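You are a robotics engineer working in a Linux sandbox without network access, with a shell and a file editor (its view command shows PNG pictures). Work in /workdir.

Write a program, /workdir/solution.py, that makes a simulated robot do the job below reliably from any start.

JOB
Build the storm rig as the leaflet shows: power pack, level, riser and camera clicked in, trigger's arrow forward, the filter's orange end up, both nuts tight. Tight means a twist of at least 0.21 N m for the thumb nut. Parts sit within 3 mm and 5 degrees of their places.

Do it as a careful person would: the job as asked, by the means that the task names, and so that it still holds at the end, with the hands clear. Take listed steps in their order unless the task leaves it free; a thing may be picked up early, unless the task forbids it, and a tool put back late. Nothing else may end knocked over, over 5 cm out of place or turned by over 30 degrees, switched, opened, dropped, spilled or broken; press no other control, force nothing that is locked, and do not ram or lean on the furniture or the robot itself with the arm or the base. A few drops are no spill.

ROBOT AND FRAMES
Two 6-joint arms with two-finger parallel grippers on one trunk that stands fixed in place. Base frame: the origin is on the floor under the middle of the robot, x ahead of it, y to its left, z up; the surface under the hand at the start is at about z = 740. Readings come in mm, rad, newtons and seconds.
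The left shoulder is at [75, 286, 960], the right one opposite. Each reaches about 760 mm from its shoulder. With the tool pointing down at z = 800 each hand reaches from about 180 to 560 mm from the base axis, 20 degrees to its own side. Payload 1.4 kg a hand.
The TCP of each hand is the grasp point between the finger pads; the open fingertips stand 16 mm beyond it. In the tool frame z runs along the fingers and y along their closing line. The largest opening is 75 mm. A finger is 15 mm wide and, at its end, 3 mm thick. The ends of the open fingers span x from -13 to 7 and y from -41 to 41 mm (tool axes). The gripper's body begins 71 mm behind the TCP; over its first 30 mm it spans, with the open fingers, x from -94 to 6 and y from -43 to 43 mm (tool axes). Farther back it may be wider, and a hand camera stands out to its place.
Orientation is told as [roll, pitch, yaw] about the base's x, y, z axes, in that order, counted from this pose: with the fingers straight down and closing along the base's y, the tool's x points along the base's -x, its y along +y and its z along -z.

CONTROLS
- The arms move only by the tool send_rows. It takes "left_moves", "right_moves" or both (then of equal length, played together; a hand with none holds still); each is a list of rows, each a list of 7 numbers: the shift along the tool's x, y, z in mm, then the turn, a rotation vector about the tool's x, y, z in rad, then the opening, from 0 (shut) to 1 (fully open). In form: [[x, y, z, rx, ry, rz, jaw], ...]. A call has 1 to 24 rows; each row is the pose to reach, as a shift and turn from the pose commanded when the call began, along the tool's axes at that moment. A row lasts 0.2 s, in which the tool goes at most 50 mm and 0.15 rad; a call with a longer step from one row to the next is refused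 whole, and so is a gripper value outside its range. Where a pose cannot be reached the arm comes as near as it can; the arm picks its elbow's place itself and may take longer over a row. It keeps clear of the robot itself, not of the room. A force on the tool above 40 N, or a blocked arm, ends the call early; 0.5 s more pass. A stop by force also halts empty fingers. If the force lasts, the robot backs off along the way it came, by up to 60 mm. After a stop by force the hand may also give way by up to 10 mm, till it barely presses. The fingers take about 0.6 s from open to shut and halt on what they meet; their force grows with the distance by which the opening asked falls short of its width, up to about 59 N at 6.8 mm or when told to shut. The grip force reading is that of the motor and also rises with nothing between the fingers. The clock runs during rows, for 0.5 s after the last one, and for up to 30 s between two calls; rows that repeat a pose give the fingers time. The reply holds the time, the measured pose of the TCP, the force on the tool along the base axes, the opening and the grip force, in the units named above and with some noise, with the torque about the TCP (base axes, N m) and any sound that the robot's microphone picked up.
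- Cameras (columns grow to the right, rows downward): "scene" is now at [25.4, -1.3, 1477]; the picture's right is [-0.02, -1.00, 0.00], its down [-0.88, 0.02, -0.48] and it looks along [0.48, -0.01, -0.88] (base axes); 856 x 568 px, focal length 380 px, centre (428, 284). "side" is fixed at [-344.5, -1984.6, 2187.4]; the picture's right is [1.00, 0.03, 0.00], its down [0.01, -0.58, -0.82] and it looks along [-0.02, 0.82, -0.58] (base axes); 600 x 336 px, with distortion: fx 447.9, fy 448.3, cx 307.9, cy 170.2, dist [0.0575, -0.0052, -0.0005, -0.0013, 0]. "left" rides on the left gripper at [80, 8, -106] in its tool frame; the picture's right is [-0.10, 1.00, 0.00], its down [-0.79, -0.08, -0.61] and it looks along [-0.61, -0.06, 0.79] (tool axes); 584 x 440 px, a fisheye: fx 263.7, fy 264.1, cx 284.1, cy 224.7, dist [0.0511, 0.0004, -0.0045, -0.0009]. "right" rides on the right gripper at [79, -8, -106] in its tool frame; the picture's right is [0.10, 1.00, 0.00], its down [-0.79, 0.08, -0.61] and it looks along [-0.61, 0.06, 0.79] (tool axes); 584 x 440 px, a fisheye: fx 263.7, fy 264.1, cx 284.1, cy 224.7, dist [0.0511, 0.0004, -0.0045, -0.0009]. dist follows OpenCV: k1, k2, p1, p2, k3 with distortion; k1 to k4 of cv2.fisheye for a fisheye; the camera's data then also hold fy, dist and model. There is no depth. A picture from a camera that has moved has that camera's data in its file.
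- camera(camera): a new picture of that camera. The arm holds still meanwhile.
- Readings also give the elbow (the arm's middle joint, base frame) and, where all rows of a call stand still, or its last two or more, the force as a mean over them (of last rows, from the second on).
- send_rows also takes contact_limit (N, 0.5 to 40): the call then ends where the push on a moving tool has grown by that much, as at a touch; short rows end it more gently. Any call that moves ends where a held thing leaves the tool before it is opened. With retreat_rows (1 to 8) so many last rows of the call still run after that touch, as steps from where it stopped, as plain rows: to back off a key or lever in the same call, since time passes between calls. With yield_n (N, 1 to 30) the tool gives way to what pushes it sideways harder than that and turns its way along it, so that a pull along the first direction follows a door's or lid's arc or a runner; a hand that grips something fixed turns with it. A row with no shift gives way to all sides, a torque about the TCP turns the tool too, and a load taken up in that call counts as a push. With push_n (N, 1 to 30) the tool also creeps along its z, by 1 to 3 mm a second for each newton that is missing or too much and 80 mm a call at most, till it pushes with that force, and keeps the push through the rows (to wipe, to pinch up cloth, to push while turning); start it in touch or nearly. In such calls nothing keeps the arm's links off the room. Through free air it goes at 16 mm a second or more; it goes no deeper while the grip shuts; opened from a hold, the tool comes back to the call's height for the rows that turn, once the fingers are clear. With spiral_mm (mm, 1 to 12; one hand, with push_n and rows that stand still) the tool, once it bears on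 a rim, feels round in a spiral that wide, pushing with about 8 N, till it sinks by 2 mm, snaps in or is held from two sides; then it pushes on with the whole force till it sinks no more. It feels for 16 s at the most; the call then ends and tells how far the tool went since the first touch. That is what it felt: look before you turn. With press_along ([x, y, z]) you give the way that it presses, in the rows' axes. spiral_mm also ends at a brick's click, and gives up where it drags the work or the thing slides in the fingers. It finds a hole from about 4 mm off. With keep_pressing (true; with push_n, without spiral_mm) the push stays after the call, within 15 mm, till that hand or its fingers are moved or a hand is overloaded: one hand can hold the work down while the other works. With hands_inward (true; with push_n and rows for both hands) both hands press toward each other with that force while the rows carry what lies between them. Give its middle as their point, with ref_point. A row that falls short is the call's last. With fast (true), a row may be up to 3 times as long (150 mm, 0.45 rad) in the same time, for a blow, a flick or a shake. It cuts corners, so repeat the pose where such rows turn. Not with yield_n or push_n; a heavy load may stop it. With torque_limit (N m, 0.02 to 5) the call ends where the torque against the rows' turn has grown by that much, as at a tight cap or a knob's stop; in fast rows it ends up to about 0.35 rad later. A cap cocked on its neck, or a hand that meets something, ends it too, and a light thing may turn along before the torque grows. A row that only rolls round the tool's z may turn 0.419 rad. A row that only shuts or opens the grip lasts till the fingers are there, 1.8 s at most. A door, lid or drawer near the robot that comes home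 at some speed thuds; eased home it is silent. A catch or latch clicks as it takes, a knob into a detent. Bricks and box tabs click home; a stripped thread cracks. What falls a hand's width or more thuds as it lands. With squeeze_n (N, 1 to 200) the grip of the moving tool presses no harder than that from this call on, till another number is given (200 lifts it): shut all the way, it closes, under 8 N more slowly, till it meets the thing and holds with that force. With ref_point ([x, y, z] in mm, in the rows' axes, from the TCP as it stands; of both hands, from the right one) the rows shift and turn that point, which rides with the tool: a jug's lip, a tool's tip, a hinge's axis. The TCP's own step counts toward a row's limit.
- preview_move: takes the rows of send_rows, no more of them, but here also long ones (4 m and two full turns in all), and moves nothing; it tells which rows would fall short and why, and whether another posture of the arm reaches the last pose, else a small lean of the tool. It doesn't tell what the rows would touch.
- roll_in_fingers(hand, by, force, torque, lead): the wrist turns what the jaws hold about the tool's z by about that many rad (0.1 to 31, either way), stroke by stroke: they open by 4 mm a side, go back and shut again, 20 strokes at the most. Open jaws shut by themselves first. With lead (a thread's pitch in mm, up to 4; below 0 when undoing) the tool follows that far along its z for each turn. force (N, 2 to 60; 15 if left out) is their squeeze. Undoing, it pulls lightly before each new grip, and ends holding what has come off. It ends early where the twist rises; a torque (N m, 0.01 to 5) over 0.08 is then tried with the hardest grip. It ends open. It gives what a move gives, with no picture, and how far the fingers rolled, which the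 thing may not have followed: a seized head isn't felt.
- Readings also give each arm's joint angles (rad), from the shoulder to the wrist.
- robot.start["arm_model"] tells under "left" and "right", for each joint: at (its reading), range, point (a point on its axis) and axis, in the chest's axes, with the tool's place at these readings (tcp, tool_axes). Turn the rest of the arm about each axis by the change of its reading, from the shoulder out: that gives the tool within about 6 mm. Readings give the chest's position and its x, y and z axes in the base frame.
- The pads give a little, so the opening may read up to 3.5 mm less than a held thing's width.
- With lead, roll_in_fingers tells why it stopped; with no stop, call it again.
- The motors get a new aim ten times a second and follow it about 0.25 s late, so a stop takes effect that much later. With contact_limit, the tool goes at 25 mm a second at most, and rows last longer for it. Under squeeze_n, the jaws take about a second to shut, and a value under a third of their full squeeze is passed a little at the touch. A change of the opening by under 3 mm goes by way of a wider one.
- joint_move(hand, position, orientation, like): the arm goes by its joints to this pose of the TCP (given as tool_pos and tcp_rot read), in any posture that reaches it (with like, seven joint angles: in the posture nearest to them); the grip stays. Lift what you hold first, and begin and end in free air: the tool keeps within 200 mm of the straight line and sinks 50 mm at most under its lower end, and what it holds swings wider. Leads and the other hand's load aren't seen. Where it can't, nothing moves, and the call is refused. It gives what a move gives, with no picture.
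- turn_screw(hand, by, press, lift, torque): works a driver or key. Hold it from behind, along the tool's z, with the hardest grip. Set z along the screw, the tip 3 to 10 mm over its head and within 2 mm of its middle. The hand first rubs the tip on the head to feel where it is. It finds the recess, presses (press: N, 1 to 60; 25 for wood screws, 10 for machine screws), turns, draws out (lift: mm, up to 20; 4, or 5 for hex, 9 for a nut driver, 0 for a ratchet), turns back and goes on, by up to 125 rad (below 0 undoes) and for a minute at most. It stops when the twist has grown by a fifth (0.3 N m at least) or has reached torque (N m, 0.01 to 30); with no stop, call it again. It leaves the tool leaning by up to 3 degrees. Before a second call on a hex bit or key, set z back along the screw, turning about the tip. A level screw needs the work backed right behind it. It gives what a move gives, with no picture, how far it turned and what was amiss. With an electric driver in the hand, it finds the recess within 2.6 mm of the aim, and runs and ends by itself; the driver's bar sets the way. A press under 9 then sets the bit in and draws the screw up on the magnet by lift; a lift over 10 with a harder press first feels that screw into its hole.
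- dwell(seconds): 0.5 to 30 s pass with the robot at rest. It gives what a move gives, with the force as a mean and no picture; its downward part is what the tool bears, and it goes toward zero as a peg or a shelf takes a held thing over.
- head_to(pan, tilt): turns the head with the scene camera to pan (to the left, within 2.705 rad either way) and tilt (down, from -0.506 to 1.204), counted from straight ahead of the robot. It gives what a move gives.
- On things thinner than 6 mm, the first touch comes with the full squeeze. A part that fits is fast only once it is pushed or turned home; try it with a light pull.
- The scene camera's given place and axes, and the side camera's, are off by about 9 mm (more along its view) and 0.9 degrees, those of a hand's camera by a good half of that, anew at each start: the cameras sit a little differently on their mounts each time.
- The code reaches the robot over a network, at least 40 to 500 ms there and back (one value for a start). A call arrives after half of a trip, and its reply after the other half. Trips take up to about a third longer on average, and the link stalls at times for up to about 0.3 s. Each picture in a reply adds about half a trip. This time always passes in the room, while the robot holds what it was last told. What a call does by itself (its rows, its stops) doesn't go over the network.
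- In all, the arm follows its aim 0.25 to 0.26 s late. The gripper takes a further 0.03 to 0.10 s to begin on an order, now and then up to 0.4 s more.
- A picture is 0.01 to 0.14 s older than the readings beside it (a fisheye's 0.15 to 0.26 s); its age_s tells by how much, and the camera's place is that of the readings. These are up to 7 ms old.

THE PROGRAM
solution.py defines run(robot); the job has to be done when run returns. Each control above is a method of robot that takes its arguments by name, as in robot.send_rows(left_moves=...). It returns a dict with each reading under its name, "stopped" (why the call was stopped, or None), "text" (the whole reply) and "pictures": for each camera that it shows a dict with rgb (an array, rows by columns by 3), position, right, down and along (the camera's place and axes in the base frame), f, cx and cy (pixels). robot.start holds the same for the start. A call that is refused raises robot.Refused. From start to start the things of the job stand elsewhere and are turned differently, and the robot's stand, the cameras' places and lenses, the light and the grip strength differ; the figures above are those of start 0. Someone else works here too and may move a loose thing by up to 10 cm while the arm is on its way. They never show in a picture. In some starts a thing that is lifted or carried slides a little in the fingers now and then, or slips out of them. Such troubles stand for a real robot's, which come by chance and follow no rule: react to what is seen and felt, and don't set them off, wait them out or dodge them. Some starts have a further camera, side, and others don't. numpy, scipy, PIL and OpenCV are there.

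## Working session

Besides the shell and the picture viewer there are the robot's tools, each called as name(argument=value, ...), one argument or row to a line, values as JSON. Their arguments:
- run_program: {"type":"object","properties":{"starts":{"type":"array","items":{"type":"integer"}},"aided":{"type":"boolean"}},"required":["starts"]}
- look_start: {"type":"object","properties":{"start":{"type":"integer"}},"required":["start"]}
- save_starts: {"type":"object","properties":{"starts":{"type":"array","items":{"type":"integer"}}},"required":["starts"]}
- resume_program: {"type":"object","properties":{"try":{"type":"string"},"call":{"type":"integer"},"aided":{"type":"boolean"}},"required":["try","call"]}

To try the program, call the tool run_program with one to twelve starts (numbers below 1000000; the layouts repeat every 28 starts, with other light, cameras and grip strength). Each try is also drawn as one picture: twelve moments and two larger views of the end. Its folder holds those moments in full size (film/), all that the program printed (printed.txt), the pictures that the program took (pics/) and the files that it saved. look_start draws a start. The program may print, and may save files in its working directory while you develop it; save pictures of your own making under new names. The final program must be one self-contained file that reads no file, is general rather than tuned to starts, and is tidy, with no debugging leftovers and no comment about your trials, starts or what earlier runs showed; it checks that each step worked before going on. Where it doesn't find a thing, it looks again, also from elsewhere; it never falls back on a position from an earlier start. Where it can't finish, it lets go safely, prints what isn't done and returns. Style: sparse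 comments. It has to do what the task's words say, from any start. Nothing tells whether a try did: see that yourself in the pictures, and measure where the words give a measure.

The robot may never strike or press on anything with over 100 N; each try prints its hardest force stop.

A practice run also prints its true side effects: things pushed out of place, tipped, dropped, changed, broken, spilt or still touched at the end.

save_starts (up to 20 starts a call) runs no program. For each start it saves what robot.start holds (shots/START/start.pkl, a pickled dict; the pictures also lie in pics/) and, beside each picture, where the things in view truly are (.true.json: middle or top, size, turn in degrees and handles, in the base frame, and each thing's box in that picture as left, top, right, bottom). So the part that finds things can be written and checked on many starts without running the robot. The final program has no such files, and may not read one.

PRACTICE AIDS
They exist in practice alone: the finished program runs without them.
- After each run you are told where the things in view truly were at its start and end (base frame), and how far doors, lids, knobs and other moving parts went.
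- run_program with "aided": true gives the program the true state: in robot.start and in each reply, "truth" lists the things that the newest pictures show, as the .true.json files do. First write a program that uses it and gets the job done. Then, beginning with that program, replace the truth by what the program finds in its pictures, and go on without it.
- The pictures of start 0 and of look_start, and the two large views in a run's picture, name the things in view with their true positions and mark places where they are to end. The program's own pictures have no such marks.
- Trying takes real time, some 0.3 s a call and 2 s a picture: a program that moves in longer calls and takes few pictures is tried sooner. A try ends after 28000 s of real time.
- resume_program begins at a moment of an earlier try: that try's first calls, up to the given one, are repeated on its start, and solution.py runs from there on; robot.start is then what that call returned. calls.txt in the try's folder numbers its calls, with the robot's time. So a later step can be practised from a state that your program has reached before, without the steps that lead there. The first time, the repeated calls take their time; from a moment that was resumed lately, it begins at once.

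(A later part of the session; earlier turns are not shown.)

```bash
cd /workdir && cat src/f_belief.py src/g_plan.py
```

```text
# ---------------------------------------------------------------- what the robot believes

class Belief:
    """A Kalman filter over the small errors of every frame: arms, cameras and things."""

    def __init__(self):
        self.frames, self.P = [], np.zeros((0, 0))

    def add(self, frame, spread):
        first = len(self.P)
        self.frames.append(frame)
        self.P = block_diag(self.P, np.diag(np.square(spread)))
        return np.arange(first, len(self.P))

    def relation(self, frame, base=None):
        """How the errors move `frame` against `base`, along the frame's own axes."""
        return adjoint(inv(frame.T)) @ (frame.jacobian() - (base.jacobian() if base else 0))

    def spread(self, frame, base=None):
        H = self.relation(frame, base)
        return H @ self.P @ H.T

    def correct(self, H, prior, shift, posterior):
        """Takes in that the quantity H, expected within `prior`, lies at `shift`, within `posterior`."""
        gain = self.P @ H.T @ np.linalg.inv(prior)
        self.P -= gain @ (prior - posterior) @ gain.T
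        self.P = (self.P + self.P.T) / 2
        change = gain @ shift
        for frame in self.frames:
            frame.nudge(change[frame.slot])

    def measure(self, H, miss, noise):
        S, N = H @ self.P @ H.T, np.diag(np.square(noise))
        self.correct(H, S + N, miss, 0 * N)

    def loosen(self, slot, spread, keep=1.0):
        keep = np.broadcast_to(keep, len(slot))
        self.P[slot] *= keep[:, None]
        self.P[:, slot] *= keep
        self.P[slot, slot] += np.square(spread)


class Frame:
    """A pose on a parent frame, or in the room."""

    def __init__(self, belief, local, spread, parent=None):
        self.belief, self.local, self.parent = belief, local, parent
        self.slot = belief.add(self, spread)

    @property
    def T(self):
        return self.parent.T @ self.local if self.parent else self.local

    def jacobian(self):
        J = self.parent.jacobian() if self.parent else np.zeros((6, len(self.belief.P)))
        J[:, self.slot] += adjoint(self.T)
        return J

    def nudge(self, change):
        self.local = self.local @ twist(change)

    def reset(self, parent, local, spread):
        self.parent, self.local = parent, local
        self.belief.loosen(self.slot, spread, keep=0)

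    def hand_over(self, parent, spread):
        H, P = self.belief.relation(self, parent), self.belief.P
        P[self.slot] = H @ P
        P[:, self.slot] = P @ H.T
        self.parent, self.local = parent, inv(parent.T) @ self.T if parent else self.T
        self.belief.loosen(self.slot, spread)

    def rides_on(self, other):
        return self is other or isinstance(self.parent, Frame) and self.parent.rides_on(other) or self.parent is other


class Thing(Frame):
    def __init__(self, belief, kind):
        super().__init__(belief, np.eye(4), np.zeros(6))
        self.kind, self.shape = kind, kind.shape
        self.known = self.examined = self.seated = False

    def doubt(self):
        """By how much its outside may lie off, in mm."""
        v = np.diag(self.belief.spread(self))
        return 1.5 * np.sqrt(v[:2].max() + (0 if self.kind.round else v[5] * self.shape.hi[:2].max() ** 2))


class Arm:
    def __init__(self, belief, name):
        self.belief, self.name, self.side = belief, name, 1 if name == 'right' else -1
        self.kin = Kinematics(self.side, Kinematics.MEAN)
        self.slot = belief.add(self, Kinematics.SPREAD)
        self.q, self.opening, self.jaw = np.zeros(6), FULL_OPENING, FULL_OPENING
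        self.held = self.camera = None
        self.nudge(0)

    def nudge(self, change):
        self.kin = Kinematics(self.side, self.kin.values + change)
        self.T, self.rates = self.kin.frames(self.q)[3], None

    def jacobian(self):
        if self.rates is None:
            others = Kinematics(self.side, self.kin.values + 1e-5 * np.eye(len(self.slot)))
            self.rates = untwist(others.frames(self.q)[3] @ inv(self.T)).T / 1e-5
        J = np.zeros((6, len(self.belief.P)))
        J[:, self.slot] = self.rates
        return J

    def forget(self, part, keep, spread):
        change = np.zeros(len(self.slot))
        change[part] = self.kin.values[part] * (keep - 1)
        self.belief.loosen(self.slot[part], spread, keep)
        self.nudge(change)

    def read(self, told):
        """Takes a new reading of the tool's pose. The play in a joint changes as the joint turns."""
        q = joint_angles(self.side, told)
        keep, self.q = np.exp(-np.abs(q - self.q) / 0.03), q
        self.forget(Kinematics.SLACK, keep, Kinematics.SPREAD[Kinematics.SLACK] * np.sqrt(1 - keep ** 2))

    def bear(self, mass):
        self.forget(Kinematics.LOAD, 0.0, 0.015 * mass * (Kinematics.SPREAD[Kinematics.SAG] > 0))

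    def told(self, q):
        return link_frames(self.side, q)[3]


# ---------------------------------------------------------------- planning

Way = namedtuple('Way', 'cost arm grip')
BACK_OFF, HOVER, CRUISE = 55.0, 10.0, 18.0


def open_for(grip, play=9.0):
    return min(FULL_OPENING, grip.width + 2 * play)


@lru_cache(None)
def usable_grips(kind):
    """The grips at which the hand touches the part with its pads alone."""
    def free(grip, opening, backs, least):
        balls = hand_balls(opening)
        X = apply(grip.T @ pose(np.outer(backs, -EZ)), balls[:, :3])
        return (kind.shape.distance(X.reshape(-1, 3)).reshape(len(backs), -1) - balls[:, 3]).min() > least
    return [g for g in kind.grips if free(g, g.width + 1, [0], 0) and free(g, open_for(g), range(0, 60, 8), 1.5)]


def distances(layout, X, r, horizon=45.0):
    """From balls at X (..., 3) to the table and to a layout: {thing: (pose, doubt)}."""
    shape, r = X.shape[:-1], np.broadcast_to(r, X.shape[:-1]).ravel()
    X = X.reshape(-1, 3)
    d = np.full(len(X), horizon)
    for thing, (T, doubt) in layout.items():
        s = thing.shape
        local = (X - T[:3, 3]) @ T[:3, :3]
        outside = np.maximum(s.lo - local, local - s.hi)
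        near = np.flatnonzero(np.maximum(np.maximum(outside[:, 0], outside[:, 1]), outside[:, 2]) - r - doubt < d)
        if len(near):
            d[near] = np.minimum(d[near], s.distance(local[near]) - r[near] - doubt)
    return d.reshape(shape)


def arm_balls(arm, q, opening, load=()):
    """Places (n, m, 3) and radii of the balls that fill the hand, its load, the wrist and the forearm."""
    upper, fore, wrist, tool = arm.kin.frames(q)
    hand = np.vstack([hand_balls(opening), np.c_[np.reshape(load, (-1, 3)), np.zeros(len(load))]])
    groups = ((tool, hand), (wrist, WRIST_BALLS), (fore, FOREARM_BALLS))
    X = np.concatenate([apply(T, B[:, :3]) for T, B in groups], 1)
    return X, np.concatenate([B[:, 3] for _, B in groups]), len(hand), (upper[:, :3, 3], fore[:, :3, 3])


def clearance(arm, q, opening, layout, load=(), other=None):
    """How far the arm stays from things and from the table, and whether it keeps off the robot."""
    X, r, hand, upper_arm = arm_balls(arm, q, opening, load)
    things, table = distances(layout, X, r).min(1), (X[..., 2] - r).min(1) - TABLE
    own = [SHELF.distance(X.reshape(-1, 3)).reshape(X.shape[:2]) - r,
           segment_distance(X, (-60, 0, 800), (-60, 0, 1600)) - r - 60,
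           segment_distance(X[:, :hand], *upper_arm) - r[:hand] - 38]
    own += [segment_distance(X[:, :hand + 1], (60, y, 860), (60, y, 958)) - r[:hand + 1] - 72 for y in (-300, 300)]
    if other is not None:
        frames = other.kin.frames(other.q)
        joints = [f[:3, 3] for f in frames[:3]] + [apply(frames[3], (0, 0, -60))]
        own += [segment_distance(X, a, b) - r - size for a, b, size in zip(joints, joints[1:], (60, 100, 115))]
    return things, table, np.min([d.min(1) for d in own], 0)


def grip_costs(arm, grip, kind, T, layout, offsets, play=9.0):
    """For each twin of a part at T: the cost of holding it by `grip`, also when it is moved by `offsets`."""
    tools = kind.twins @ grip.T
    backs = tools[:, None] @ pose(np.outer([0.35, 0.7, 1], -BACK_OFF * EZ))
    carried = pose(offsets) @ tools[:, None]
    q = arm.kin.joints(T @ np.concatenate([carried, pose(offsets[0]) @ backs], 1))
    room = joint_room(q).min(1)
    costs, fit = np.full(len(tools), np.inf), np.flatnonzero(room > 0.035)
    if len(fit):
        things, table, own = (d.reshape(len(fit), -1).min(1)
                              for d in clearance(arm, q[fit].reshape(-1, 6), open_for(grip, play), layout))
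        cost = grip.cost + 2 * np.clip(1 - room[fit] / 0.35, 0, 1) ** 2 + 3 * np.clip(1 - things / 14, 0, 1) ** 2
        costs[fit] = np.where((things > 1.5) & (table > 1.5) & (own > 0), cost, np.inf)
    return costs


def lift_offsets(kind):
    return np.outer([0, 0.5, 1], (kind.lift + HOVER) * EZ)


def seat_offsets(kind):
    start = kind.entry + HOVER * unit(kind.entry)
    return np.array([kind.drop * EZ, (kind.drop * EZ + start) / 2, start, start + 10 * EZ])


def pick_costs(arm, grip, kind, T, layout):
    return grip_costs(arm, grip, kind, T, layout, lift_offsets(kind))


def seat_costs(arm, grip, kind, T, layout):
    return grip_costs(arm, grip, kind, T, layout, seat_offsets(kind), 4.0)


def ways(costs, arms, kind, T, layout, fine=False):
    """The cost of each (arm, number of a grip) that works at T."""
    found = {(arm, k): costs(arm, grip, kind, T, layout).min()
             for arm in arms for k, grip in enumerate(usable_grips(kind)) if grip.fine or not fine}
    return {key: cost for key, cost in found.items() if np.isfinite(cost)}


def best_way(kind, first, second):
    both = [Way(first[arm, k] + second[arm, k], arm, usable_grips(kind)[k]) for arm, k in first if (arm, k) in second]
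    return min(both, key=lambda way: way.cost, default=None)


def reach_costs(kind, keys, poses, offsets):
    """A quick bound from reach alone: the cost (poses, keys) of each (arm, number of a grip)."""
    costs = np.empty((len(poses), len(keys)))
    for i, (arm, k) in enumerate(keys):
        grip = usable_grips(kind)[k]
        tools = pose(offsets[[0, -1]])[:, None] @ kind.twins[::2 if kind.round else 1] @ grip.T
        room = joint_room(arm.kin.joints(poses[:, None, None] @ tools)).min(1).max(1)
        costs[:, i] = np.where(room > 0.05, grip.cost + 2 * np.clip(1 - room / 0.35, 0, 1) ** 2, np.inf)
    return costs


def without(layout, *things):
    return {t: place for t, place in layout.items() if not any(t.rides_on(thing) for thing in things)}


def footprint(shape):
    points = shape.skin[np.unique(np.round(shape.skin[:, :2] / 16), axis=0, return_index=True)[1]]
    return points * (1, 1, 0)


def flat_distances(layout, X):
    """From points on the table to the outlines of things seen from above."""
    d = np.full(X.shape[:-1], np.inf)
    for thing, (T, doubt) in layout.items():
        local = (X - T[:3, 3]) @ T[:3, :3]
        outside = np.maximum(thing.shape.lo - local, local - thing.shape.hi)[..., :2]
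        d = np.minimum(d, norm(np.maximum(outside, 0)) + np.minimum(outside.max(-1), 0) - doubt)
    return d


def free_spots(kind, layout, table, rng, count=250):
    """Poses on the table with room around them, and how much."""
    x, y = rng.uniform(np.maximum(table[0], (200, -800)), np.minimum(table[1], (620, 800)), (count * 8, 2)).T
    poses = standing(x, y, rng.uniform(-PI, PI, len(x)))
    X = apply(poses, footprint(kind.shape))
    inside = np.minimum(X[..., :2] - table[0], table[1] - X[..., :2]).min((1, 2))
    room = np.minimum(flat_distances(layout, X).min(1), np.minimum(inside, X[..., 0].min(1) - 190) + 5)
    keep = np.flatnonzero(room > 18)[:count]
    return poses[keep], room[keep]


def stopover(kind, first, second, layout, kept_free, table, rng):
    """A spot on the table that one of the `first` ways can serve and one of the `second` can take from."""
    spots, room = free_spots(kind, {**layout, **kept_free}, table, rng)
    if not (first and second and len(spots)):
        return None, None
    sides = [sorted(found, key=found.get)[:14] for found in (first, second)]
    bounds = [reach_costs(kind, keys, spots, lift_offsets(kind)) + [found[key] for key in keys]
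              for found, keys in zip((first, second), sides)]
    extra = 2 * np.clip(1 - room / 60, 0, 1)
    bound = bounds[0].min(1) + bounds[1].min(1) + extra
    best = np.inf, None, None
    for i in np.argsort(bound)[:25]:
        if bound[i] >= best[0] - 0.5:
            break
        put, take = (best_way(kind, found, {(arm, k): pick_costs(arm, usable_grips(kind)[k], kind, spots[i], layout).min()
                                            for arm, k in (keys[j] for j in np.argsort(b[i])[:4])})
                     for found, keys, b in zip((first, second), sides, bounds))
        if put.cost + take.cost + extra[i] < best[0]:
            best = put.cost + take.cost + extra[i], put._replace(cost=put.cost + take.cost), spots[i]
    return best[1:]


def joint_line(arm, a, b, step=9.0):
    ends = arm.told(np.array([a, b]))
    length = norm(ends[0, :3, 3] - ends[1, :3, 3]) + 150 * norm(b - a)
    return np.linspace(a, b, int(length / step) + 2)


def route(arm, goal, opening, layout, load, other, rng, floor=TABLE):
    """Joint readings that lead the arm to `goal`, closely spaced, and the room at each; None if there is no way."""
    ends = np.array([arm.q, goal])
    tips = arm.kin.frames(ends)[3]

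    def rooms(q):
        things, table, own = clearance(arm, q, opening, layout, load, other)
        return np.stack([things, table + TABLE - floor, own + CRUISE], 1)
    at_ends = rooms(ends)

    def fits(q):
        away = norm(arm.kin.frames(q)[3][:, None, :3, 3] - tips[:, :3, 3])
        needed = np.minimum(CRUISE, (at_ends - 1.5 + 0.25 * np.maximum(away - 10, 0)[..., None]).min(1))
        return (rooms(q) >= needed).all(1)

    for count in (0, 40, 160):
        lifted = [arm.kin.joints(raised(T @ pose((0, 0, -back)), height))
                  for T in tips for back, height in ((0, 30), (0, 70), (0, 130), (50, 0), (90, 40))]
        mixed = ends[0] + rng.uniform(-0.15, 1.15, (count, 1)) * (goal - ends[0])
        mixed += rng.normal(size=(count, 6)) * 0.25 - rng.uniform(size=(count, 1)) * (0, 0.7, 0.3, -0.5, 0, 0)
        nodes = np.vstack([lifted, mixed])
        nodes = nodes[joint_room(nodes) > 0.03]
        nodes = np.vstack([ends, nodes[fits(nodes)] if len(nodes) else nodes])
        lengths = norm((nodes[:, None] - nodes) * (1, 1, 0.8, 0.5, 0.5, 0.4)) + 0.05
        passed = set()
        for _ in range(40 + 2 * count):
            before = dijkstra(lengths, indices=1, return_predecessors=True)[1]
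            if before[0] < 0:
                break
            chain = [0]
            while chain[-1] != 1:
                chain.append(before[chain[-1]])
            for a, b in zip(chain, chain[1:]):
                if (a, b) not in passed and not fits(joint_line(arm, nodes[a], nodes[b])).all():
                    lengths[a, b] = lengths[b, a] = np.inf
                    break
                passed.add((a, b))
            else:
                path = np.vstack([joint_line(arm, nodes[a], nodes[b], 4.0)[1:] for a, b in zip(chain, chain[1:])])
                return path, rooms(path)[:, :2].min(1)
    return None


def place_on_plate(step):
    _, under, at = STEPS[step]
    return pose(at) if under is None else place_on_plate(under) @ pose(at)


def slide(A, B, steps):
    """Poses on the table that lead from A to B."""
    s = np.linspace(0, 1, steps)
    x, y, z = (A[:3, 3] + np.outer(s, B[:3, 3] - A[:3, 3])).T
    return standing(x, y, yaw_of(A) + s * wrap(yaw_of(B) - yaw_of(A)), z)


def drag_way(arms, path, layout):
    found = [Way(max(grip_costs(arm, grip, PLATE, T, layout, np.array([0 * EZ, 8 * EZ]))[0] for T in path), arm, grip)
             for arm in arms for grip in usable_grips(PLATE)
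             if joint_room(arm.kin.joints(path @ grip.T)).min() > 0.1]
    return min((way for way in found if np.isfinite(way.cost)), key=lambda way: way.cost, default=None)


def wrist_play(arm, seats):
    """Over how many rad the hand can turn a nut at each of these seats."""
    tools = seats[..., None, :, :] @ pose(NUT.entry + 5 * EZ) @ NUT.twins @ usable_grips(NUT)[0].T
    return (joint_room(arm.kin.joints(tools)) > 0.08).sum(-1) * NUT.period


def plate_plan(arms, plate, layout, table):
    """Where the plate should lie for the hands to reach every seat, and which parts lie in its way."""
    here, yaws = plate.T, np.radians([-135, -120, -105, -90, -75, -60, -45])
    x, y, yaw = grid(np.arange(max(table[0][0] + 95, 300), 470, 20), np.arange(-420, 161, 20), [*yaws, yaw_of(here)]).T
    poses = np.vstack([here[None], standing(x, y, yaw)])
    nuts = [np.max([wrist_play(arm, poses @ place_on_plate(step)) for arm in arms], 0)
            for step in range(len(STEPS)) if STEPS[step][0] is NUT]
    poses, play = poses[np.min(nuts, 0) > 1.9], np.min(nuts, 0)[np.min(nuts, 0) > 1.9]
    paths = np.array([slide(here, T, 9) for T in poses])
    cost = (norm(poses[:, :3, 3] - here[:3, 3]) / 250 + np.abs(wrap(yaw_of(poses) - yaw_of(here)))
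            + np.minimum(4, 3 * wrap(yaw_of(poses) + PI / 2) ** 2) + 2 * np.clip(3.4 - play, 0, None))
    moved = norm((poses - here).reshape(-1, 16)) > 0
    corners = apply(poses, grid([-125, 125], [-85, 85], [0]))[..., :2]
    cost[moved & (np.minimum(corners - np.maximum(table[0], (195, -1000)), table[1] - corners).min((1, 2)) < 0)] = np.inf
    in_way = {}
    for thing, (T, doubt) in without(layout, plate).items():
        local = apply(inv(paths[:, 1:]), apply(T, footprint(thing.shape)))
        in_way[thing] = moved & ((np.abs(local[..., :2]) - (125, 85)).max(-1).min((1, 2)) < 10 + doubt)
        shiftable = thing.kind.grips and thing.parent is None
        cost[in_way[thing]] += 1.3 + thing.shape.reach / 60 if shiftable else np.inf
    best = np.argsort(cost + moved)[:70]
    best = best[np.isfinite(cost[best])]
    cost += moved
    for kind in (HOLDER, TRIGGER, DARK_FILTER, TALL_FILTER, POST, ROOF):
        keys = [(arm, k) for arm in arms for k, grip in enumerate(usable_grips(kind)) if grip.fine]
        steps = [step for step in range(len(STEPS)) if STEPS[step][0] is kind]
        parts = [thing for thing in layout if thing.kind is kind]
        seats = [reach_costs(kind, keys, poses[best] @ place_on_plate(step), seat_offsets(kind)) for step in steps]
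        relay = 12 if any(part.parent for part in parts) else 2.5
        picks = [np.minimum(reach_costs(kind, keys, part.T[None], lift_offsets(kind)), relay) for part in parts]
        cost[best] += np.min([sum((a + b).min(1) for a, b in zip(order, seats))
                              for order in itertools.permutations(picks)], 0)
    for i in sorted(best, key=cost.__getitem__):
        blockers = [thing for thing in in_way if in_way[thing][i]]
        if np.isfinite(cost[i]) and (not moved[i] or drag_way(arms, paths[i], without(layout, plate, *blockers))):
            return poses[i], blockers
    return here, []
```

```bash
cd /workdir && cat src/h_eyes.py src/i_hands.py
```

```text
# ---------------------------------------------------------------- seeing

Fit = namedtuple('Fit', 'M prior spread info merit')
KIT = (PLATE, ROOF, LEAFLET, CAMERA, FILTER_STAND, PACK, HOLDER, RISER, WEIGHT, WEIGHT, TRIGGER, NUT, NUT, LEVEL,
       POST_STAND)
IN_STANDS = {FILTER_STAND: [(DARK_FILTER, pose((0, -20.5, 5)) @ spin(0, 0.03)), (TALL_FILTER, pose((0, 20.5, 5)) @ spin(0, 0.03))],
             POST_STAND: [(POST, pose((-35, 0, 5))), (POST, pose((35, 0, 5)))]}
UPRIGHT = np.array([0.15, 0.002, 0.002])


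def on_table(shift, turn):
    return np.r_[shift, shift, UPRIGHT, turn]


class Eyes:
    """Keeps track of the arms and of the things on the table."""

    def __init__(self, robot):
        self.robot, self.belief, self.rng = robot, Belief(), np.random.default_rng(0)
        self.arms = [Arm(self.belief, name) for name in ('left', 'right')]
        self.neck = Frame(self.belief, np.eye(4), np.zeros(6))
        self.head = Frame(self.belief, np.eye(4), [6, 6, 9, 0.012, 0.012, 0.012], self.neck)
        self.whites, self.table = {}, np.array([[200.0, -600], [750, 350]])
        self.take(robot.start)
        for arm in self.arms:
            arm.mount = inv(arm.told(arm.q)) @ told_pose(robot.start['pictures'][arm.name])
            arm.camera = Frame(self.belief, arm.mount, [3, 3, 5, 0.006, 0.006, 0.006], arm)
        self.things = [Thing(self.belief, kind) for kind in KIT]
        self.plate = self.things[0]
        for stand in self.things[:]:
            for kind, local in IN_STANDS.get(stand.kind, ()):
                self.things.append(Thing(self.belief, kind))
                self.things[-1].reset(stand, local, [1.2, 0.8, 0.4, 0.02, 0.006, 0.015])
                self.things[-1].known = True

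    def take(self, reply):
        for arm in self.arms:
            turn = Rotation.from_euler('xyz', reply[arm.name + '_tcp_rot']).as_matrix()
            arm.read(pose(reply[arm.name + '_tool_pos'], turn) @ TOOL_DOWN)
            arm.opening = reply[arm.name + '_grip_width']
        return reply

    def present(self):
        return [t for t in self.things if all(u.known for u in self.things if t.rides_on(u))]

    def riders(self, thing):
        return [t for t in self.things if t.rides_on(thing) and t.known or t is thing]

    # -- pictures

    def picture(self, arm=None):
        name = arm.name if arm else 'scene'
        return self.view(self.robot.camera(camera=name)['pictures'][name], arm)

    def view(self, picture, arm=None):
        if arm:
            arm.read(told_pose(picture) @ inv(arm.mount))
        else:
            self.neck.local = told_pose(picture)
        view = View(picture, arm.camera if arm else self.head)
        for other in self.arms:
            if other is not arm:
                hand = hand_balls(other.opening)
                for T, balls in zip(other.kin.frames(other.q), (UPPER_BALLS, FOREARM_BALLS, WRIST_BALLS, hand)):
                    view.block(apply(T, balls[:, :3]), balls[:, 3] + 3)
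        spots = grid(*(np.linspace(40, n - 40, 34) for n in view.size))
        rays = view.rays(spots)
        down = rays @ view.camera.T[:3, :3].T
        ground = view.camera.T[:2, 3] + down[:, :2] * (TABLE - view.camera.T[2, 3]) / np.minimum(down[:, 2:], -0.01)
        bare = view.shows(spots) & (ground > self.table[0]).all(1) & (ground < self.table[1]).all(1)
        bare &= first_hits(self.scene(view), rays)[1] < 0
        self.whites[arm] = view.balance(spots[bare], self.whites.get(arm, 150.0))
        return view

    def scene(self, view, apart=()):
        to_camera, arm = inv(view.camera.T), view.camera.parent
        scene = [(t.shape, to_camera @ t.T) for t in self.present() if t not in apart] + [(SHELF, to_camera)]
        if arm in self.arms:
            own = fingers(FINGER_ROOTS, arm.opening) + ([] if arm in apart else fingers(FINGER_TIPS, arm.opening))
            scene += [(shape, to_camera @ arm.T @ L) for shape, L in own]
        return scene

    def match(self, view, thing):
        riders = self.riders(thing)
        return Match(view, [(t.shape, inv(thing.T) @ t.T) for t in riders], self.scene(view, riders))

    # -- following what is known

    def fit(self, match, M, spread, turns=None):
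        """The best fit near M. `turns` are tried about the subject's z on top of its doubt."""
        size, J = match.size(M), match.pixel_rates(M)[1]
        loose = np.sqrt(np.diag(J @ spread @ J.T).max() + size ** 2 * np.diag(spread)[3:].max())
        starts = [(M, M)]
        if turns is not None or loose > 2:
            pace = np.clip(3.5 / size, 0.06, 0.2)
            count = int(min(2.5 * np.sqrt(spread[5, 5]), 0.5) / pace)
            found = sorted(match.search(M, spread, np.arange(-count, count + 1) * pace if turns is None else turns),
                           key=lambda item: -item[0])
            starts = []
            for score, N in found:
                if score > 0.7 * found[0][0] and all(gap(N, other)[1] > 0.5 for other, _ in starts):
                    starts.append((N, M if turns is None else pose(M[:3, 3], N[:3, :3])))
        fits = []
        for N, prior in starts[:4]:
            reach = np.clip(min(2.5 * loose, size / 6), 3, 9)
            N, share, info = match.refine(N, prior, spread, np.geomspace(reach, 2, 3 + (reach > 5)))
            fits.append(Fit(N, prior, spread, info, share * np.sqrt(match.colours(N)[1])))
        return max(fits, key=lambda fit: fit.merit, default=Fit(M, M, spread, np.zeros((6, 6)), 0.0))

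    def accept(self, view, frame, fit):
        after = np.linalg.inv(np.linalg.inv(fit.spread) + fit.info)
        self.belief.correct(self.belief.relation(frame, view.camera), fit.spread, untwist(inv(fit.prior) @ fit.M), after)

    def expected(self, view, frame):
        M = inv(view.camera.T) @ frame.T
        blur = norm(M[:3, 3]) / view.f[0]
        noise = np.r_[np.full(3, 0.1 + 0.25 * blur), np.full(3, 0.002 + 0.002 * blur)]
        return M, self.belief.spread(frame, view.camera) + np.diag(noise ** 2)

    def see_fingers(self, view, arm):
        match = Match(view, fingers(FINGER_TIPS, arm.opening), self.scene(view, [arm]))
        M, spread = self.expected(view, arm)
        fit = self.fit(match, M, spread)
        if fit.merit > 0.5:
            self.accept(view, arm, fit)

    def track(self, view, thing):
        """True if the thing shows where it is expected, False if it should but doesn't, None if it is out of sight."""
        match, (M, spread) = self.match(view, thing), self.expected(view, thing)
        in_sight = match.colours(M)[0]
        if in_sight < 0.15:
            return None
        fit = self.fit(match, M, spread)
        shift = untwist(inv(M) @ fit.M)
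        if fit.merit > 0.45 and shift @ np.linalg.solve(spread, shift) < 40:
            self.accept(view, thing, fit)
            return True
        return False if in_sight > 0.6 else None

    # -- finding things

    def likely_spots(self, view, thing, count):
        """Places on the table where the thing's colours show and nothing known accounts for them."""
        match = Match(view, [(t.shape, inv(thing.T) @ t.T) for t in self.riders(thing)], [])
        lo, hi = self.table + ((-30, -10), (10, 10))
        xs, ys = (np.arange(a, b, 6.0) for a, b in zip(lo, hi))
        height = 5 if thing.kind is POST_STAND else min(match.middle[2], 60)
        uv = view.pixel(grid(xs, ys, [TABLE + height]))
        tones, plain = view.sample(uv, view.tones), tone(np.ones(3))
        colours = np.unique(np.vstack([shape.colours for shape, _ in match.parts]), axis=0)
        sign = np.max([likeness(tones, tone(c[:3] * shade)) for c in colours for shade in (1, c[3])], 0)
        sign *= np.clip(norm(tones - plain) / 0.4 - 0.3, 0, 1) * view.shows(uv)
        some = np.flatnonzero(sign > 0.2)
        sign[some[first_hits(self.scene(view, self.riders(thing)), view.rays(uv[some]))[1] >= 0]] = 0
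        width = np.sqrt(np.prod((thing.shape.hi - thing.shape.lo)[:2]))
        sign = cv2.GaussianBlur(np.where(sign > 0.2, sign, 0).reshape(len(xs), -1), (0, 0), width / 20)
        spots = []
        while len(spots) < count and sign.max() > 0.08:
            i, j = np.unravel_index(sign.argmax(), sign.shape)
            spots.append((xs[i], ys[j]))
            cv2.circle(sign, (int(j), int(i)), int(4 + width / 14), 0, -1)
        return spots

    def scan(self, view, thing, spot, shift):
        """The best fit of the thing standing about `spot`, turned any way."""
        match, kind = self.match(view, thing), thing.kind
        M = inv(view.camera.T) @ standing(*spot, 0) @ pose(-match.middle * (1, 1, 0))
        seen = adjoint(inv(view.camera.T @ M)) @ view.camera.jacobian()
        spread = seen @ self.belief.P @ seen.T + np.diag((on_table(shift, 0.15) + self.SLOP) ** 2)
        period = 2 * PI if len(match.parts) > 1 else kind.period
        count = 1 if kind.round else int(period / np.clip(6 / match.size(M), 0.13, 0.26)) + 1
        return self.fit(match, M, spread, np.arange(count) * period / count)

    SLOP = np.array([0, 0, 0.5, 0.004, 0.004, 0])

    def find(self, view, thing, spots=None, shift=None):
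        shift = shift or 4 + thing.shape.reach / 7
        spots = self.likely_spots(view, thing, 4) if spots is None else spots
        best, merit = None, 0.45
        for spot in spots:
            fit = self.scan(view, thing, spot, shift)
            in_sight = self.match(view, thing).colours(fit.M)[0]
            if in_sight > 0.35 and fit.merit * (0.7 + 0.3 * in_sight) > merit:
                best, merit = fit, fit.merit * (0.7 + 0.3 * in_sight)
            if merit > 0.8:
                break
        self.dbg = merit
        if best is None:
            return False
        T = view.camera.T @ best.M
        thing.reset(None, standing(T[0, 3], T[1, 3], yaw_of(T)), on_table(40, 0.3))
        thing.known = True
        M, spread = self.expected(view, thing)
        match = self.match(view, thing)
        N, _, info = match.refine(best.M, M, spread, (2,))
        self.accept(view, thing, Fit(N, M, spread, info, merit))
        return True

    def outline_table(self, view):
        xs, ys = np.arange(100, 900, 8.0), np.arange(-1000, 800, 8.0)
        uv = view.pixel(grid(xs, ys, [TABLE]))
        off = np.abs(view.sample(uv, cv2.blur(view.tones, (3, 3))) - tone(np.ones(3)))
        bare = np.uint8((off < (0.6, 0.22, 0.22)).all(1) & view.shows(uv)).reshape(len(xs), -1)
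        _, labels, stats, _ = cv2.connectedComponentsWithStats(cv2.morphologyEx(bare, cv2.MORPH_OPEN, np.ones((3, 3))))
        if len(stats) > 1:
            bare = labels == 1 + stats[1:, cv2.CC_STAT_AREA].argmax()
            rows, columns = bare.sum(1) > 25, bare.sum(0) > 8
            if rows.sum() > 30:
                self.table = np.array([xs[rows][[0, -1]], ys[columns][[0, -1]]]).T

    def survey(self, view):
        """Checks every thing in the head camera's picture and looks for those that are missing."""
        self.outline_table(view)
        for thing in self.things:
            if thing.known and thing.parent is None and self.track(view, thing) is False:
                thing.known = False
        for thing in self.things:
            if not thing.known and self.find(view, thing):
                thing.examined = False


# ---------------------------------------------------------------- moving

PARKED = np.array([-1.5, -0.1, 1.8, 1.3, 1.57, 0])
ROW_MM, ROW_RAD, ROWS = 44.0, 0.13, 24


def paced(start, poses, limits):
    """Picks rows from closely spaced poses, so that the hand starts and stops gently and keeps to the limits."""
    shift, turn = gap(np.vstack([start[None], poses[:-1]]), poses)
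    steps = np.maximum(shift, turn * ROW_MM / ROW_RAD)
    gone = np.cumsum(steps)
    limits = np.minimum(limits, np.sqrt(36 + 18 * np.minimum(gone, gone[-1] - gone)))
    rows, spent = [], 0.0
    for i, cost in enumerate(steps / limits):
        if spent + cost > 1 and i:
            rows.append(poses[i - 1])
            spent = 0.0
        spent += cost
    return np.array(rows + [poses[-1]])


class Hands(Eyes):
    def other(self, arm):
        return self.arms[arm is self.arms[0]]

    def layout(self, near=None):
        """The things that no hand holds, with their doubt. That of the things riding on `near` is left out."""
        free = [t for t in self.present() if not any(t.rides_on(arm) for arm in self.arms)]
        return {t: (t.T, 0.0 if near and t.rides_on(near) else min(t.doubt(), 30)) for t in free}

    def command(self, name, **arguments):
        try:
            return self.take(getattr(self.robot, name)(**arguments))
        except self.robot.Refused as refusal:
            raise Setback(f'a move was refused: {refusal}')

    def play(self, arm, rows, **options):
        """Sends rows: poses in the tool's axes."""
        rows = [[*row.tolist(), float(arm.jaw / FULL_OPENING)] for row in untwist(np.asarray(rows))]
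        return self.command('send_rows', **{arm.name + '_moves': rows}, **options)

    def follow(self, arm, q, limits=ROW_MM, **options):
        """Runs along closely spaced joint readings. Gives the reply of a call that was stopped, else None."""
        poses = paced(arm.told(arm.q), arm.told(q), limits)
        poses = np.vstack([poses, poses[-1:]])
        for part in np.array_split(poses, -(-len(poses) // ROWS)):
            reply = self.play(arm, inv(arm.told(arm.q)) @ part, **options)
            if reply['stopped']:
                return reply
            shift, turn = gap(arm.told(arm.q), part[-1])
            if shift > 25 or turn > 0.15:
                raise Setback(f'the {arm.name} arm fell short of its way')
        return None

    def straight(self, arm, T, speed=ROW_MM, **options):
        shift, turn = gap(arm.T, T)
        q = arm.kin.joints(line(arm.T, T, int(max(shift, 300 * turn)) + 1))
        if joint_room(q[-1]) < -0.01:
            raise Setback(f'the {arm.name} arm cannot reach there')
        return self.follow(arm, q, speed, **options)

    def reach(self, arm, T, within=0.6, speed=ROW_MM, **options):
        """Goes straight to T and takes up what the soft joints leave."""
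        for _ in range(4):
            shift, turn = gap(arm.T, T)
            if max(shift, 120 * turn) < within:
                break
            if self.straight(arm, T, speed, **options):
                raise Setback(f'the {arm.name} hand met something on its way')

    def travel(self, arm, q):
        load = [apply(inv(arm.T) @ t.T, t.shape.skin) for t in self.present() if t.rides_on(arm)]
        found = route(arm, q, max(arm.opening, arm.jaw), self.layout(), np.vstack(load) if load else (),
                      self.other(arm), self.rng)
        if found is None:
            raise Setback(f'no free way for the {arm.name} arm')
        if self.follow(arm, found[0], np.clip(1.1 * found[1], 10, ROW_MM)):
            raise Setback(f'the {arm.name} arm met something on its way')

    def park(self, arm):
        if np.abs(arm.q - PARKED).max() > 0.1:
            self.travel(arm, PARKED)

    def go(self, arm, T):
        self.park(self.other(arm))
        self.travel(arm, arm.kin.joints(T))

    def set_jaw(self, arm, opening, **options):
        arm.jaw = opening
        return self.play(arm, [np.eye(4)], **options)

    def swing_clear(self):
        """Lifts both hands over anything that may stand on the table and swings them aside."""
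        for arm in self.arms:
            high = np.clip(arm.q - (0, 0.22, 0, 0, 0, 0), *(LIMITS + (0.05, -0.05)).T)
            q = np.vstack([joint_line(arm, arm.q, high, 4.0)[1:], joint_line(arm, high, PARKED, 4.0)[1:]])
            if self.follow(arm, q):
                raise Setback(f'the {arm.name} arm met something on its way')

    def viewpoints(self, arm, point, distances, count=160):
        """Joint readings at which the hand's camera has a free view of a point."""
        heading = np.arctan2(point[1] + 300 * arm.side, point[0] - 60)
        yaw, tilt, across, up, distance = self.rng.uniform([-1.1, -0.15, -0.4, 0.15, distances[0]],
                                                           [1.1, 0.75, 0.4, 0.5, distances[1]], (count, 5)).T
        cameras = spin(2, heading + yaw) @ spin(1, -tilt) @ TOOL_DOWN @ arm.camera.local
        rays = (cameras[:, :3, :3] @ unit(np.c_[across, -up, np.ones(count)])[..., None])[..., 0]
        cameras[:, :3, 3] = point - distance[:, None] * rays
        q = arm.kin.joints(cameras @ inv(arm.camera.local))
        q = q[joint_room(q) > 0.15]
        if len(q):
            things, table, own = clearance(arm, q, FULL_OPENING, self.layout())
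            q = q[(things > 22) & (table > 45) & (own > 10)]
        return q
```

```bash
cd /workdir && cat dev.py rec.py mk.py tmp/trk.py tmp/x_collect.py tmp/surv.py tmp/plan.py; ls tmp runs
```

```text
import os
os.environ['OMP_NUM_THREADS']=os.environ['OPENBLAS_NUM_THREADS']='1'
import sys,glob,pickle,json,time
from PIL import Image
for _f in sorted(glob.glob('/workdir/src/*.py')): exec(compile(open(_f).read(),_f,'exec'))
cv2.setNumThreads(1)
np.set_printoptions(precision=2,suppress=True,linewidth=200)
def logs(pat):
    out=[]
    for f in sorted(glob.glob(f'/workdir/runs/{pat}/log.pkl')):
        for tag,c,r in pickle.load(open(f,'rb')): out.append((f.split('/')[-2],tag,c,r))
    return out
def sheet(ims,cols,name='/workdir/tmp/m.png'):
    ims=list(ims); h=max(i.shape[0] for i in ims); w=max(i.shape[1] for i in ims)
    ims=[np.pad(i,((0,h-i.shape[0]),(0,w-i.shape[1]),(0,0))) for i in ims]
    while len(ims)%cols: ims.append(np.zeros_like(ims[0]))
    Image.fromarray(np.vstack([np.hstack(ims[i:i+cols]) for i in range(0,len(ims),cols)])).save(name)
PAL=[(255,0,255),(0,255,255),(0,255,0),(255,0,0)]
def zoom(view,c,span,n=500,draw=(),gamma=.7,label=None):
    """virtual camera on point c (camera frame); draw = list of uv arrays"""
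    a=unit(c); D=np.linalg.norm(c); u=unit(-EX+a[0]*a) if view.fisheye is not None else unit(EX-a[0]*a); v=np.cross(a,u); s=(np.arange(n)-n/2)*span/n
    uv=view.project(c+s[None,:,None]*u+s[:,None,None]*v).astype(np.float32)
    im=cv2.remap(view.raw,uv,None,cv2.INTER_CUBIC); im=(255*np.clip(im/255,0,1)**gamma).astype(np.uint8)
    for k,pts in enumerate(draw):
        if not len(pts): continue
        d=view.rays(pts); d=d*(D/(d@a))[:,None]; xy=np.c_[d@u,d@v]*n/span+n/2
        for x,y in xy:
            if 0<=x<n and 0<=y<n: cv2.circle(im,(int(x*16),int(y*16)),14,PAL[k%4],-1,cv2.LINE_AA,4)
    if label is not None: cv2.putText(im,str(label),(3,16),0,.55,(255,0,0),2)
    return im
def overlay(E,view,k=1.,label=None,crop=None):
    im=cv2.resize(np.clip(view.rgb*170,0,255).astype(np.uint8),None,fx=k,fy=k,interpolation=cv2.INTER_CUBIC)
    for t in E.present():
        m=Match(view,[(t.shape,np.eye(4))],E.scene(view,[t])); M=inv(view.camera.T)@t.T
        e=m.edges(M,m.nearby(M),int(np.clip(m.size(M)*2.5*k,15,250)))
        for x,y in (e.uv+.5)*k-.5: cv2.circle(im,(int(x*16),int(y*16)),9,PAL[0],-1,cv2.LINE_AA,4)
    if crop: im=np.ascontiguousarray(im[int(crop[1]*k):int(crop[3]*k),int(crop[0]*k):int(crop[2]*k)])
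    if label is not None: cv2.putText(im,str(label),(3,16),0,.55,(255,0,0),2)
    return im
def truth_of(s):
    T={}
    for f in sorted(glob.glob(f'/workdir/shots/{s%28}/pics/*.true.json')):
        for t in json.load(open(f))['things']: T[(t['name'],tuple(t['centre']))]=t
    return list(T.values())
def errors(E,truth):
    out={}
    for i,t in enumerate(E.things):
        ts=[u for u in truth if u['name']==t.kind.name]
        if t not in E.present(): out[t]=None; continue
        if not ts: continue
        c=apply(t.T,t.shape.middle); u=min(ts,key=lambda u:norm(np.array(u['centre'])-c))
        out[t]=np.r_[c-u['centre'],0 if t.kind.round else np.degrees(wrap(yaw_of(t.T)-np.radians(u['yaw']),t.kind.period))]
    return out
def short(t): return t.kind.name.split()[-1][:4]
class Still:
    def __init__(s,start): s.start=start
def calls(run):
    d=glob.glob(f'/workdir/runs/{run}')[-1]; L=pickle.load(open(d+'/calls.pkl','rb')); n=0
    F={c:sorted(glob.glob(f'{d}/pics/*_{c}.png'),key=lambda f:int(f.split('/')[-1].split('_')[0])) for c in ('left','right','scene','side')}
    for name,kw,r,t in L:
        if name=='note': continue
        r['no']=n
        for c,p in r.get('pictures',{}).items(): p['file']=F[c].pop(0) if F.get(c) else None
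        n+=1
    return L
def pic(p): return {**p,'rgb':np.array(Image.open(p['file']).convert('RGB'))}
exec(open('/workdir/rec.py').read().split("KINDS=")[1].join(["KINDS=",""]))
def start_of(L): return {**L[0][2],'pictures':{k:pic(p) for k,p in L[0][2]['pictures'].items()}}
def shots_of(E,L):
    for name,kw,r,t in L[1:]:
        if name=='note' or 'refused' in r: continue
        if 'left_tool_pos' in r: E.take(r)
        for c,p in r['pictures'].items():
            yield {a.name:a for a in E.arms}.get(c),pic(p),r
RUNS14=[f'014_start{s}' for s in (30,31,32,34,35,36,45,47,50,52,54,55)]


import pickle, time, traceback
class Rec:
    def __init__(s,robot): s.r=robot; s.start=robot.start; s.Refused=robot.Refused; s.log=[('start',{},s.strip(robot.start),0)]; s.t0=time.process_time(); s.last=robot.start
    def strip(s,r): return {**r,'pictures':{k:{a:b for a,b in p.items() if a!='rgb'} for k,p in r.get('pictures',{}).items()}}
    def __getattr__(s,name):
        def f(**kw):
            try: r=getattr(s.r,name)(**kw)
            except s.Refused as e: s.log.append((name,kw,{'refused':str(e)},time.process_time()-s.t0)); raise
            s.log.append((name,kw,s.strip(r),time.process_time()-s.t0)); s.last={**s.last,**r}; return r
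        return f
    def note(s,*a): s.log.append(('note',{},a,time.process_time()-s.t0))
def run(robot):
    R=Rec(robot)
    try: main(R)
    except Exception: print(traceback.format_exc()[-900:])
    finally: pickle.dump(R.log,open('calls.pkl','wb')); print('cpu %.0f'%(time.process_time()-R.t0))
KINDS={k.name:k for k in (PLATE,LEVEL,PACK,WEIGHT,RISER,CAMERA,TRIGGER,HOLDER,DARK_FILTER,TALL_FILTER,POST,ROOF,NUT)}
def from_truth(E,truth,sd=6):
    T={}
    for t in truth: T.setdefault(t['name'],[]).append(t)
    for th in E.things:
        k=th.kind
        if k in IN_STANDS:
            ms=[t for kk,_ in IN_STANDS[k] for t in T.get(kk.name,[])]
            if ms: th.reset(None,standing(*np.mean([m['centre'][:2] for m in ms],0),-PI/2),on_table(sd,.05)); th.known=True
        elif th.parent is None and T.get(k.name):
            t=T[k.name].pop(); th.reset(None,standing(*t['centre'][:2],np.radians(t['yaw']))@pose(-k.shape.middle*(1,1,0)),on_table(sd,.05)); th.known=True
"""python mk.py [devfile] -> solution.py = src + recorder + devfile"""
import sys,glob
s=''.join(open(f).read() for f in sorted(glob.glob('src/*.py'))).rstrip()+'\n'
if len(sys.argv)>1:
    s+=open('rec.py').read()+open(sys.argv[1]).read()
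open('solution.py','w').write(s)
exec(open('dev.py').read())
run=sys.argv[1]; want=list(map(int,sys.argv[2:])); ims=[]
L=calls(run); E=Hands(Still(start_of(L))); from_truth(E,truth_of(int(run[9:])),1); E.table=np.array([[290.,-600],[800,350]])
_fit=E.fit
def fit(m,M,S,turns=None):
    f=_fit(m,M,S,turns); sh=untwist(inv(M)@f.M); E.last=f'{f.merit:.2f}/{sh@np.linalg.solve(S,sh):.0f}'; return f
E.fit=fit
for i,(arm,p,r) in enumerate(shots_of(E,L)):
    v=E.view(p,arm); o=[]
    if arm: E.see_fingers(v,arm); o.append('F'+E.last)
    if i in want: ims.append(overlay(E,v,1,i))
    ts=sorted([t for t in E.present() if t.parent is None],key=lambda t:-E.match(v,t).size(inv(v.camera.T)@t.T))
    for t in ts:
        if not arm or norm(t.T[:3,3]-v.camera.T[:3,3])<480:
            x=E.track(v,t)
            if x is not None: o.append(('' if x else '!')+short(t)+E.last)
    if not arm: E.find(v,E.things[2])
    print(i,' '.join(o))
    if i in want: ims.append(overlay(E,v,1,i))
for a in E.arms: print((a.kin.values[:12]*57.3).round(1),a.kin.values[12:15].round(),(a.kin.values[15:18]*57.3).round(1),untwist(inv(a.mount)@a.camera.local)*[1,1,1,57,57,57])
if ims: sheet(ims,2)
def main(R):
    E=Hands(R); E.swing_clear(); v=E.picture(); from_truth(E,R.last['truth'],14)
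    E.outline_table(v); E.table=np.array([[200.,-850],[850,550]]); E.find(v,E.things[2])
    for arm in E.arms:
        ts=[t for t in E.present() if t.parent is None and t.kind is not LEAFLET and t.T[1,3]*arm.side<E.plate.T[1,3]*arm.side+60 and t is not E.plate]
        ts=[E.plate]+[ts[i] for i in E.rng.permutation(len(ts))[:4]]
        for k,t in enumerate(ts):
            q=E.viewpoints(arm,apply(t.T,t.shape.middle),(220,330))
            if not len(q): print('no view',t.kind.name); continue
            arm.jaw=(75,40,75,18,60)[k]
            try: E.travel(arm,q[0])
            except Setback as e: print(e); continue
            R.camera(camera=arm.name)
        arm.jaw=75; E.park(arm)
exec(open('dev.py').read())
ims=[]
for s in (0,1,5,10,20,21):
    st=pickle.load(open(f'shots/{s}/start.pkl','rb')); E=Eyes(Still(st))
    for a in E.arms: a.read(pose((170,-480*a.side,980))@spin(2,-.9*a.side)@TOOL_DOWN)
    r=[l for l in logs(f'008_start{s}') if l[2]=='scene'][0][3]
    t0=time.time(); v=E.view(r['pictures']['scene']); E.outline_table(v); o=[]
    for t in E.things:
        if not t.known: t1=time.time(); E.find(v,t); o.append(f'{short(t)}{E.dbg:.2f}')
    er=errors(E,truth_of(s)); 
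    print(s,f'{time.time()-t0:.1f}s',E.table.ravel(),' '.join(o)); print('   bad:',[(short(t),e if e is None else e.round()) for t,e in er.items() if e is None or norm(e[:2])>30 or abs(e[3])>15])
    ims.append(overlay(E,v,1.2,s,(130,30,830,440)))
sheet(ims,2)
exec(open('dev.py').read())
import time
KINDS={k.name:k for k in (PLATE,LEVEL,PACK,WEIGHT,RISER,CAMERA,TRIGGER,HOLDER,DARK_FILTER,TALL_FILTER,POST,ROOF,NUT)}
def world(s):
    b=Belief(); arms=[Arm(b,'left'),Arm(b,'right')]; things=[]
    for t in truth_of(s):
        if t['name'] not in KINDS: continue
        th=Thing(b,KINDS[t['name']]); T=standing(*t['centre'][:2],np.radians(t['yaw']),t['foot_top_z'][0])
        th.local=T@pose(-th.shape.middle*(1,1,0)); things.append(th)
    for kind,members in ((FILTER_STAND,(DARK_FILTER,TALL_FILTER)),(POST_STAND,(POST,))):
        ms=[t for t in things if t.kind in members]; st=Thing(b,kind); st.local=standing(*np.mean([m.T[:2,3] for m in ms],0),-PI/2); things.append(st)
        for m in ms: m.local=inv(st.T)@m.T; m.parent=st
    pl=[t for t in things if t.kind is PLATE][0]
    fx=[t for t in things if t.kind is FILTER_STAND][0].T[:2,3]
    lf=Thing(b,LEAFLET); lf.local=standing(fx[0]+215,pl.T[1,3]-40,-PI/2); things.append(lf)
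    table=np.array([[fx[0]-250,fx[1]-190],[fx[0]+430,fx[1]+930]])
    return b,arms,things,pl,table
def tilt(g): return round(float(np.degrees(lean_of(g.T@TOOL_DOWN))))
def desc(w): return f"{w.arm.name[0]}{tilt(w.grip)}"+('' if w.grip.fine else '*')
PARK={'left':pose((170,480,980))@spin(2,.9)@TOOL_DOWN,'right':pose((170,-480,980))@spin(2,-.9)@TOOL_DOWN}
if __name__=='__main__':
  for s in map(int,sys.argv[1:]):
    t0=time.time(); rng=np.random.default_rng(0)
    b,arms,things,pl,table=world(s); lay=lambda:{t:(t.T,1.5) for t in things}
    goal,blockers=plate_plan(arms,pl,lay(),table); t1=time.time()-t0
    out=[f"{s}: ({pl.T[0,3]:.0f},{pl.T[1,3]:.0f})->({goal[0,3]:.0f},{goal[1,3]:.0f},{np.degrees(yaw_of(goal)):.0f})"]
    ghosts={Thing(b,PLATE):(T,10) for T in slide(pl.T,goal,6)}
    for th in blockers:
        L=without(lay(),th); first=ways(pick_costs,arms,th.kind,th.T,L)
        second={(a,k):0 for a in arms for k,g in enumerate(usable_grips(th.kind)) if g.fine and g.cost<.6}
        w,spot=stopover(th.kind,first,second,L,ghosts,table,rng)
        if w is None: out.append('!!!SHIFT '+th.kind.name); continue
        th.local=spot; out.append('~'+th.kind.name.split()[-1]+desc(w))
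    if goal is not pl.T:
        w=drag_way(arms,slide(pl.T,goal,9),without(lay(),pl)); out.append('drag'+(desc(w) if w else '!!!')); pl.local=goal
    for i,(kind,under,at) in enumerate(STEPS):
        seat=pl.T@place_on_plate(i); opts=[]
        for th in [t for t in things if t.kind is kind and not t.seated]:
            L=without(lay(),th); first=ways(pick_costs,arms,kind,th.T,L); second=ways(seat_costs,arms,kind,seat,L,True)
            w=best_way(kind,first,second); d=desc(w) if w else ''
            if w is None or w.cost>4:
                w2,spot=stopover(kind,first,second,L,{},table,rng)
                if w2 and (w is None or w2.cost+2<w.cost):
                    w=w2._replace(cost=w2.cost+2); w3=best_way(kind,ways(pick_costs,arms,kind,spot,L),second); d=desc(w2)+'>'+desc(w3)
            opts.append((w.cost if w else 99,d if w else f'!!!{len(first)}/{len(second)}',th))
        c,d,th=min(opts,key=lambda o:o[0]); th.parent=None; th.local=seat; th.seated=True
        out.append(kind.name.split()[-1][:3]+':'+d+(f'[{c:.0f}]' if c>6 else ''))
    print(' '.join(out),f'{t1:.0f}s {time.time()-t0:.0f}s',flush=True)
runs:
003_start6
004_start0
005_start0
006_start0
006_start12
006_start14
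007_start0
007_start12
007_start14
007_start3
008_start0
008_start1
008_start10
008_start20
008_start21
008_start5
009_start12
010_start14
011_start0
012_start0
012_start1
013_start30
013_start31
014_start30
014_start31
014_start32
014_start34
014_start35
014_start36
014_start45
014_start47
014_start50
014_start52
014_start54
014_start55

tmp:
a.py
b.py
c.py
cam.pkl
cam.py
col.py
col0.pkl
col1.pkl
colshow.py
d.py
e.py
f.py
finger.pkl
finger.py
g.py
h.py
i.py
kin1.pkl
kin1.py
kin2.py
kin3.py
m.png
m1.png
m2.png
m3.png
m4.png
o1.txt
o2.txt
park.py
plan.py
plate.py
relog.py
riser.py
selfc.py
small.py
stands.py
surv.py
top.py
trk.py
x_collect.py
```

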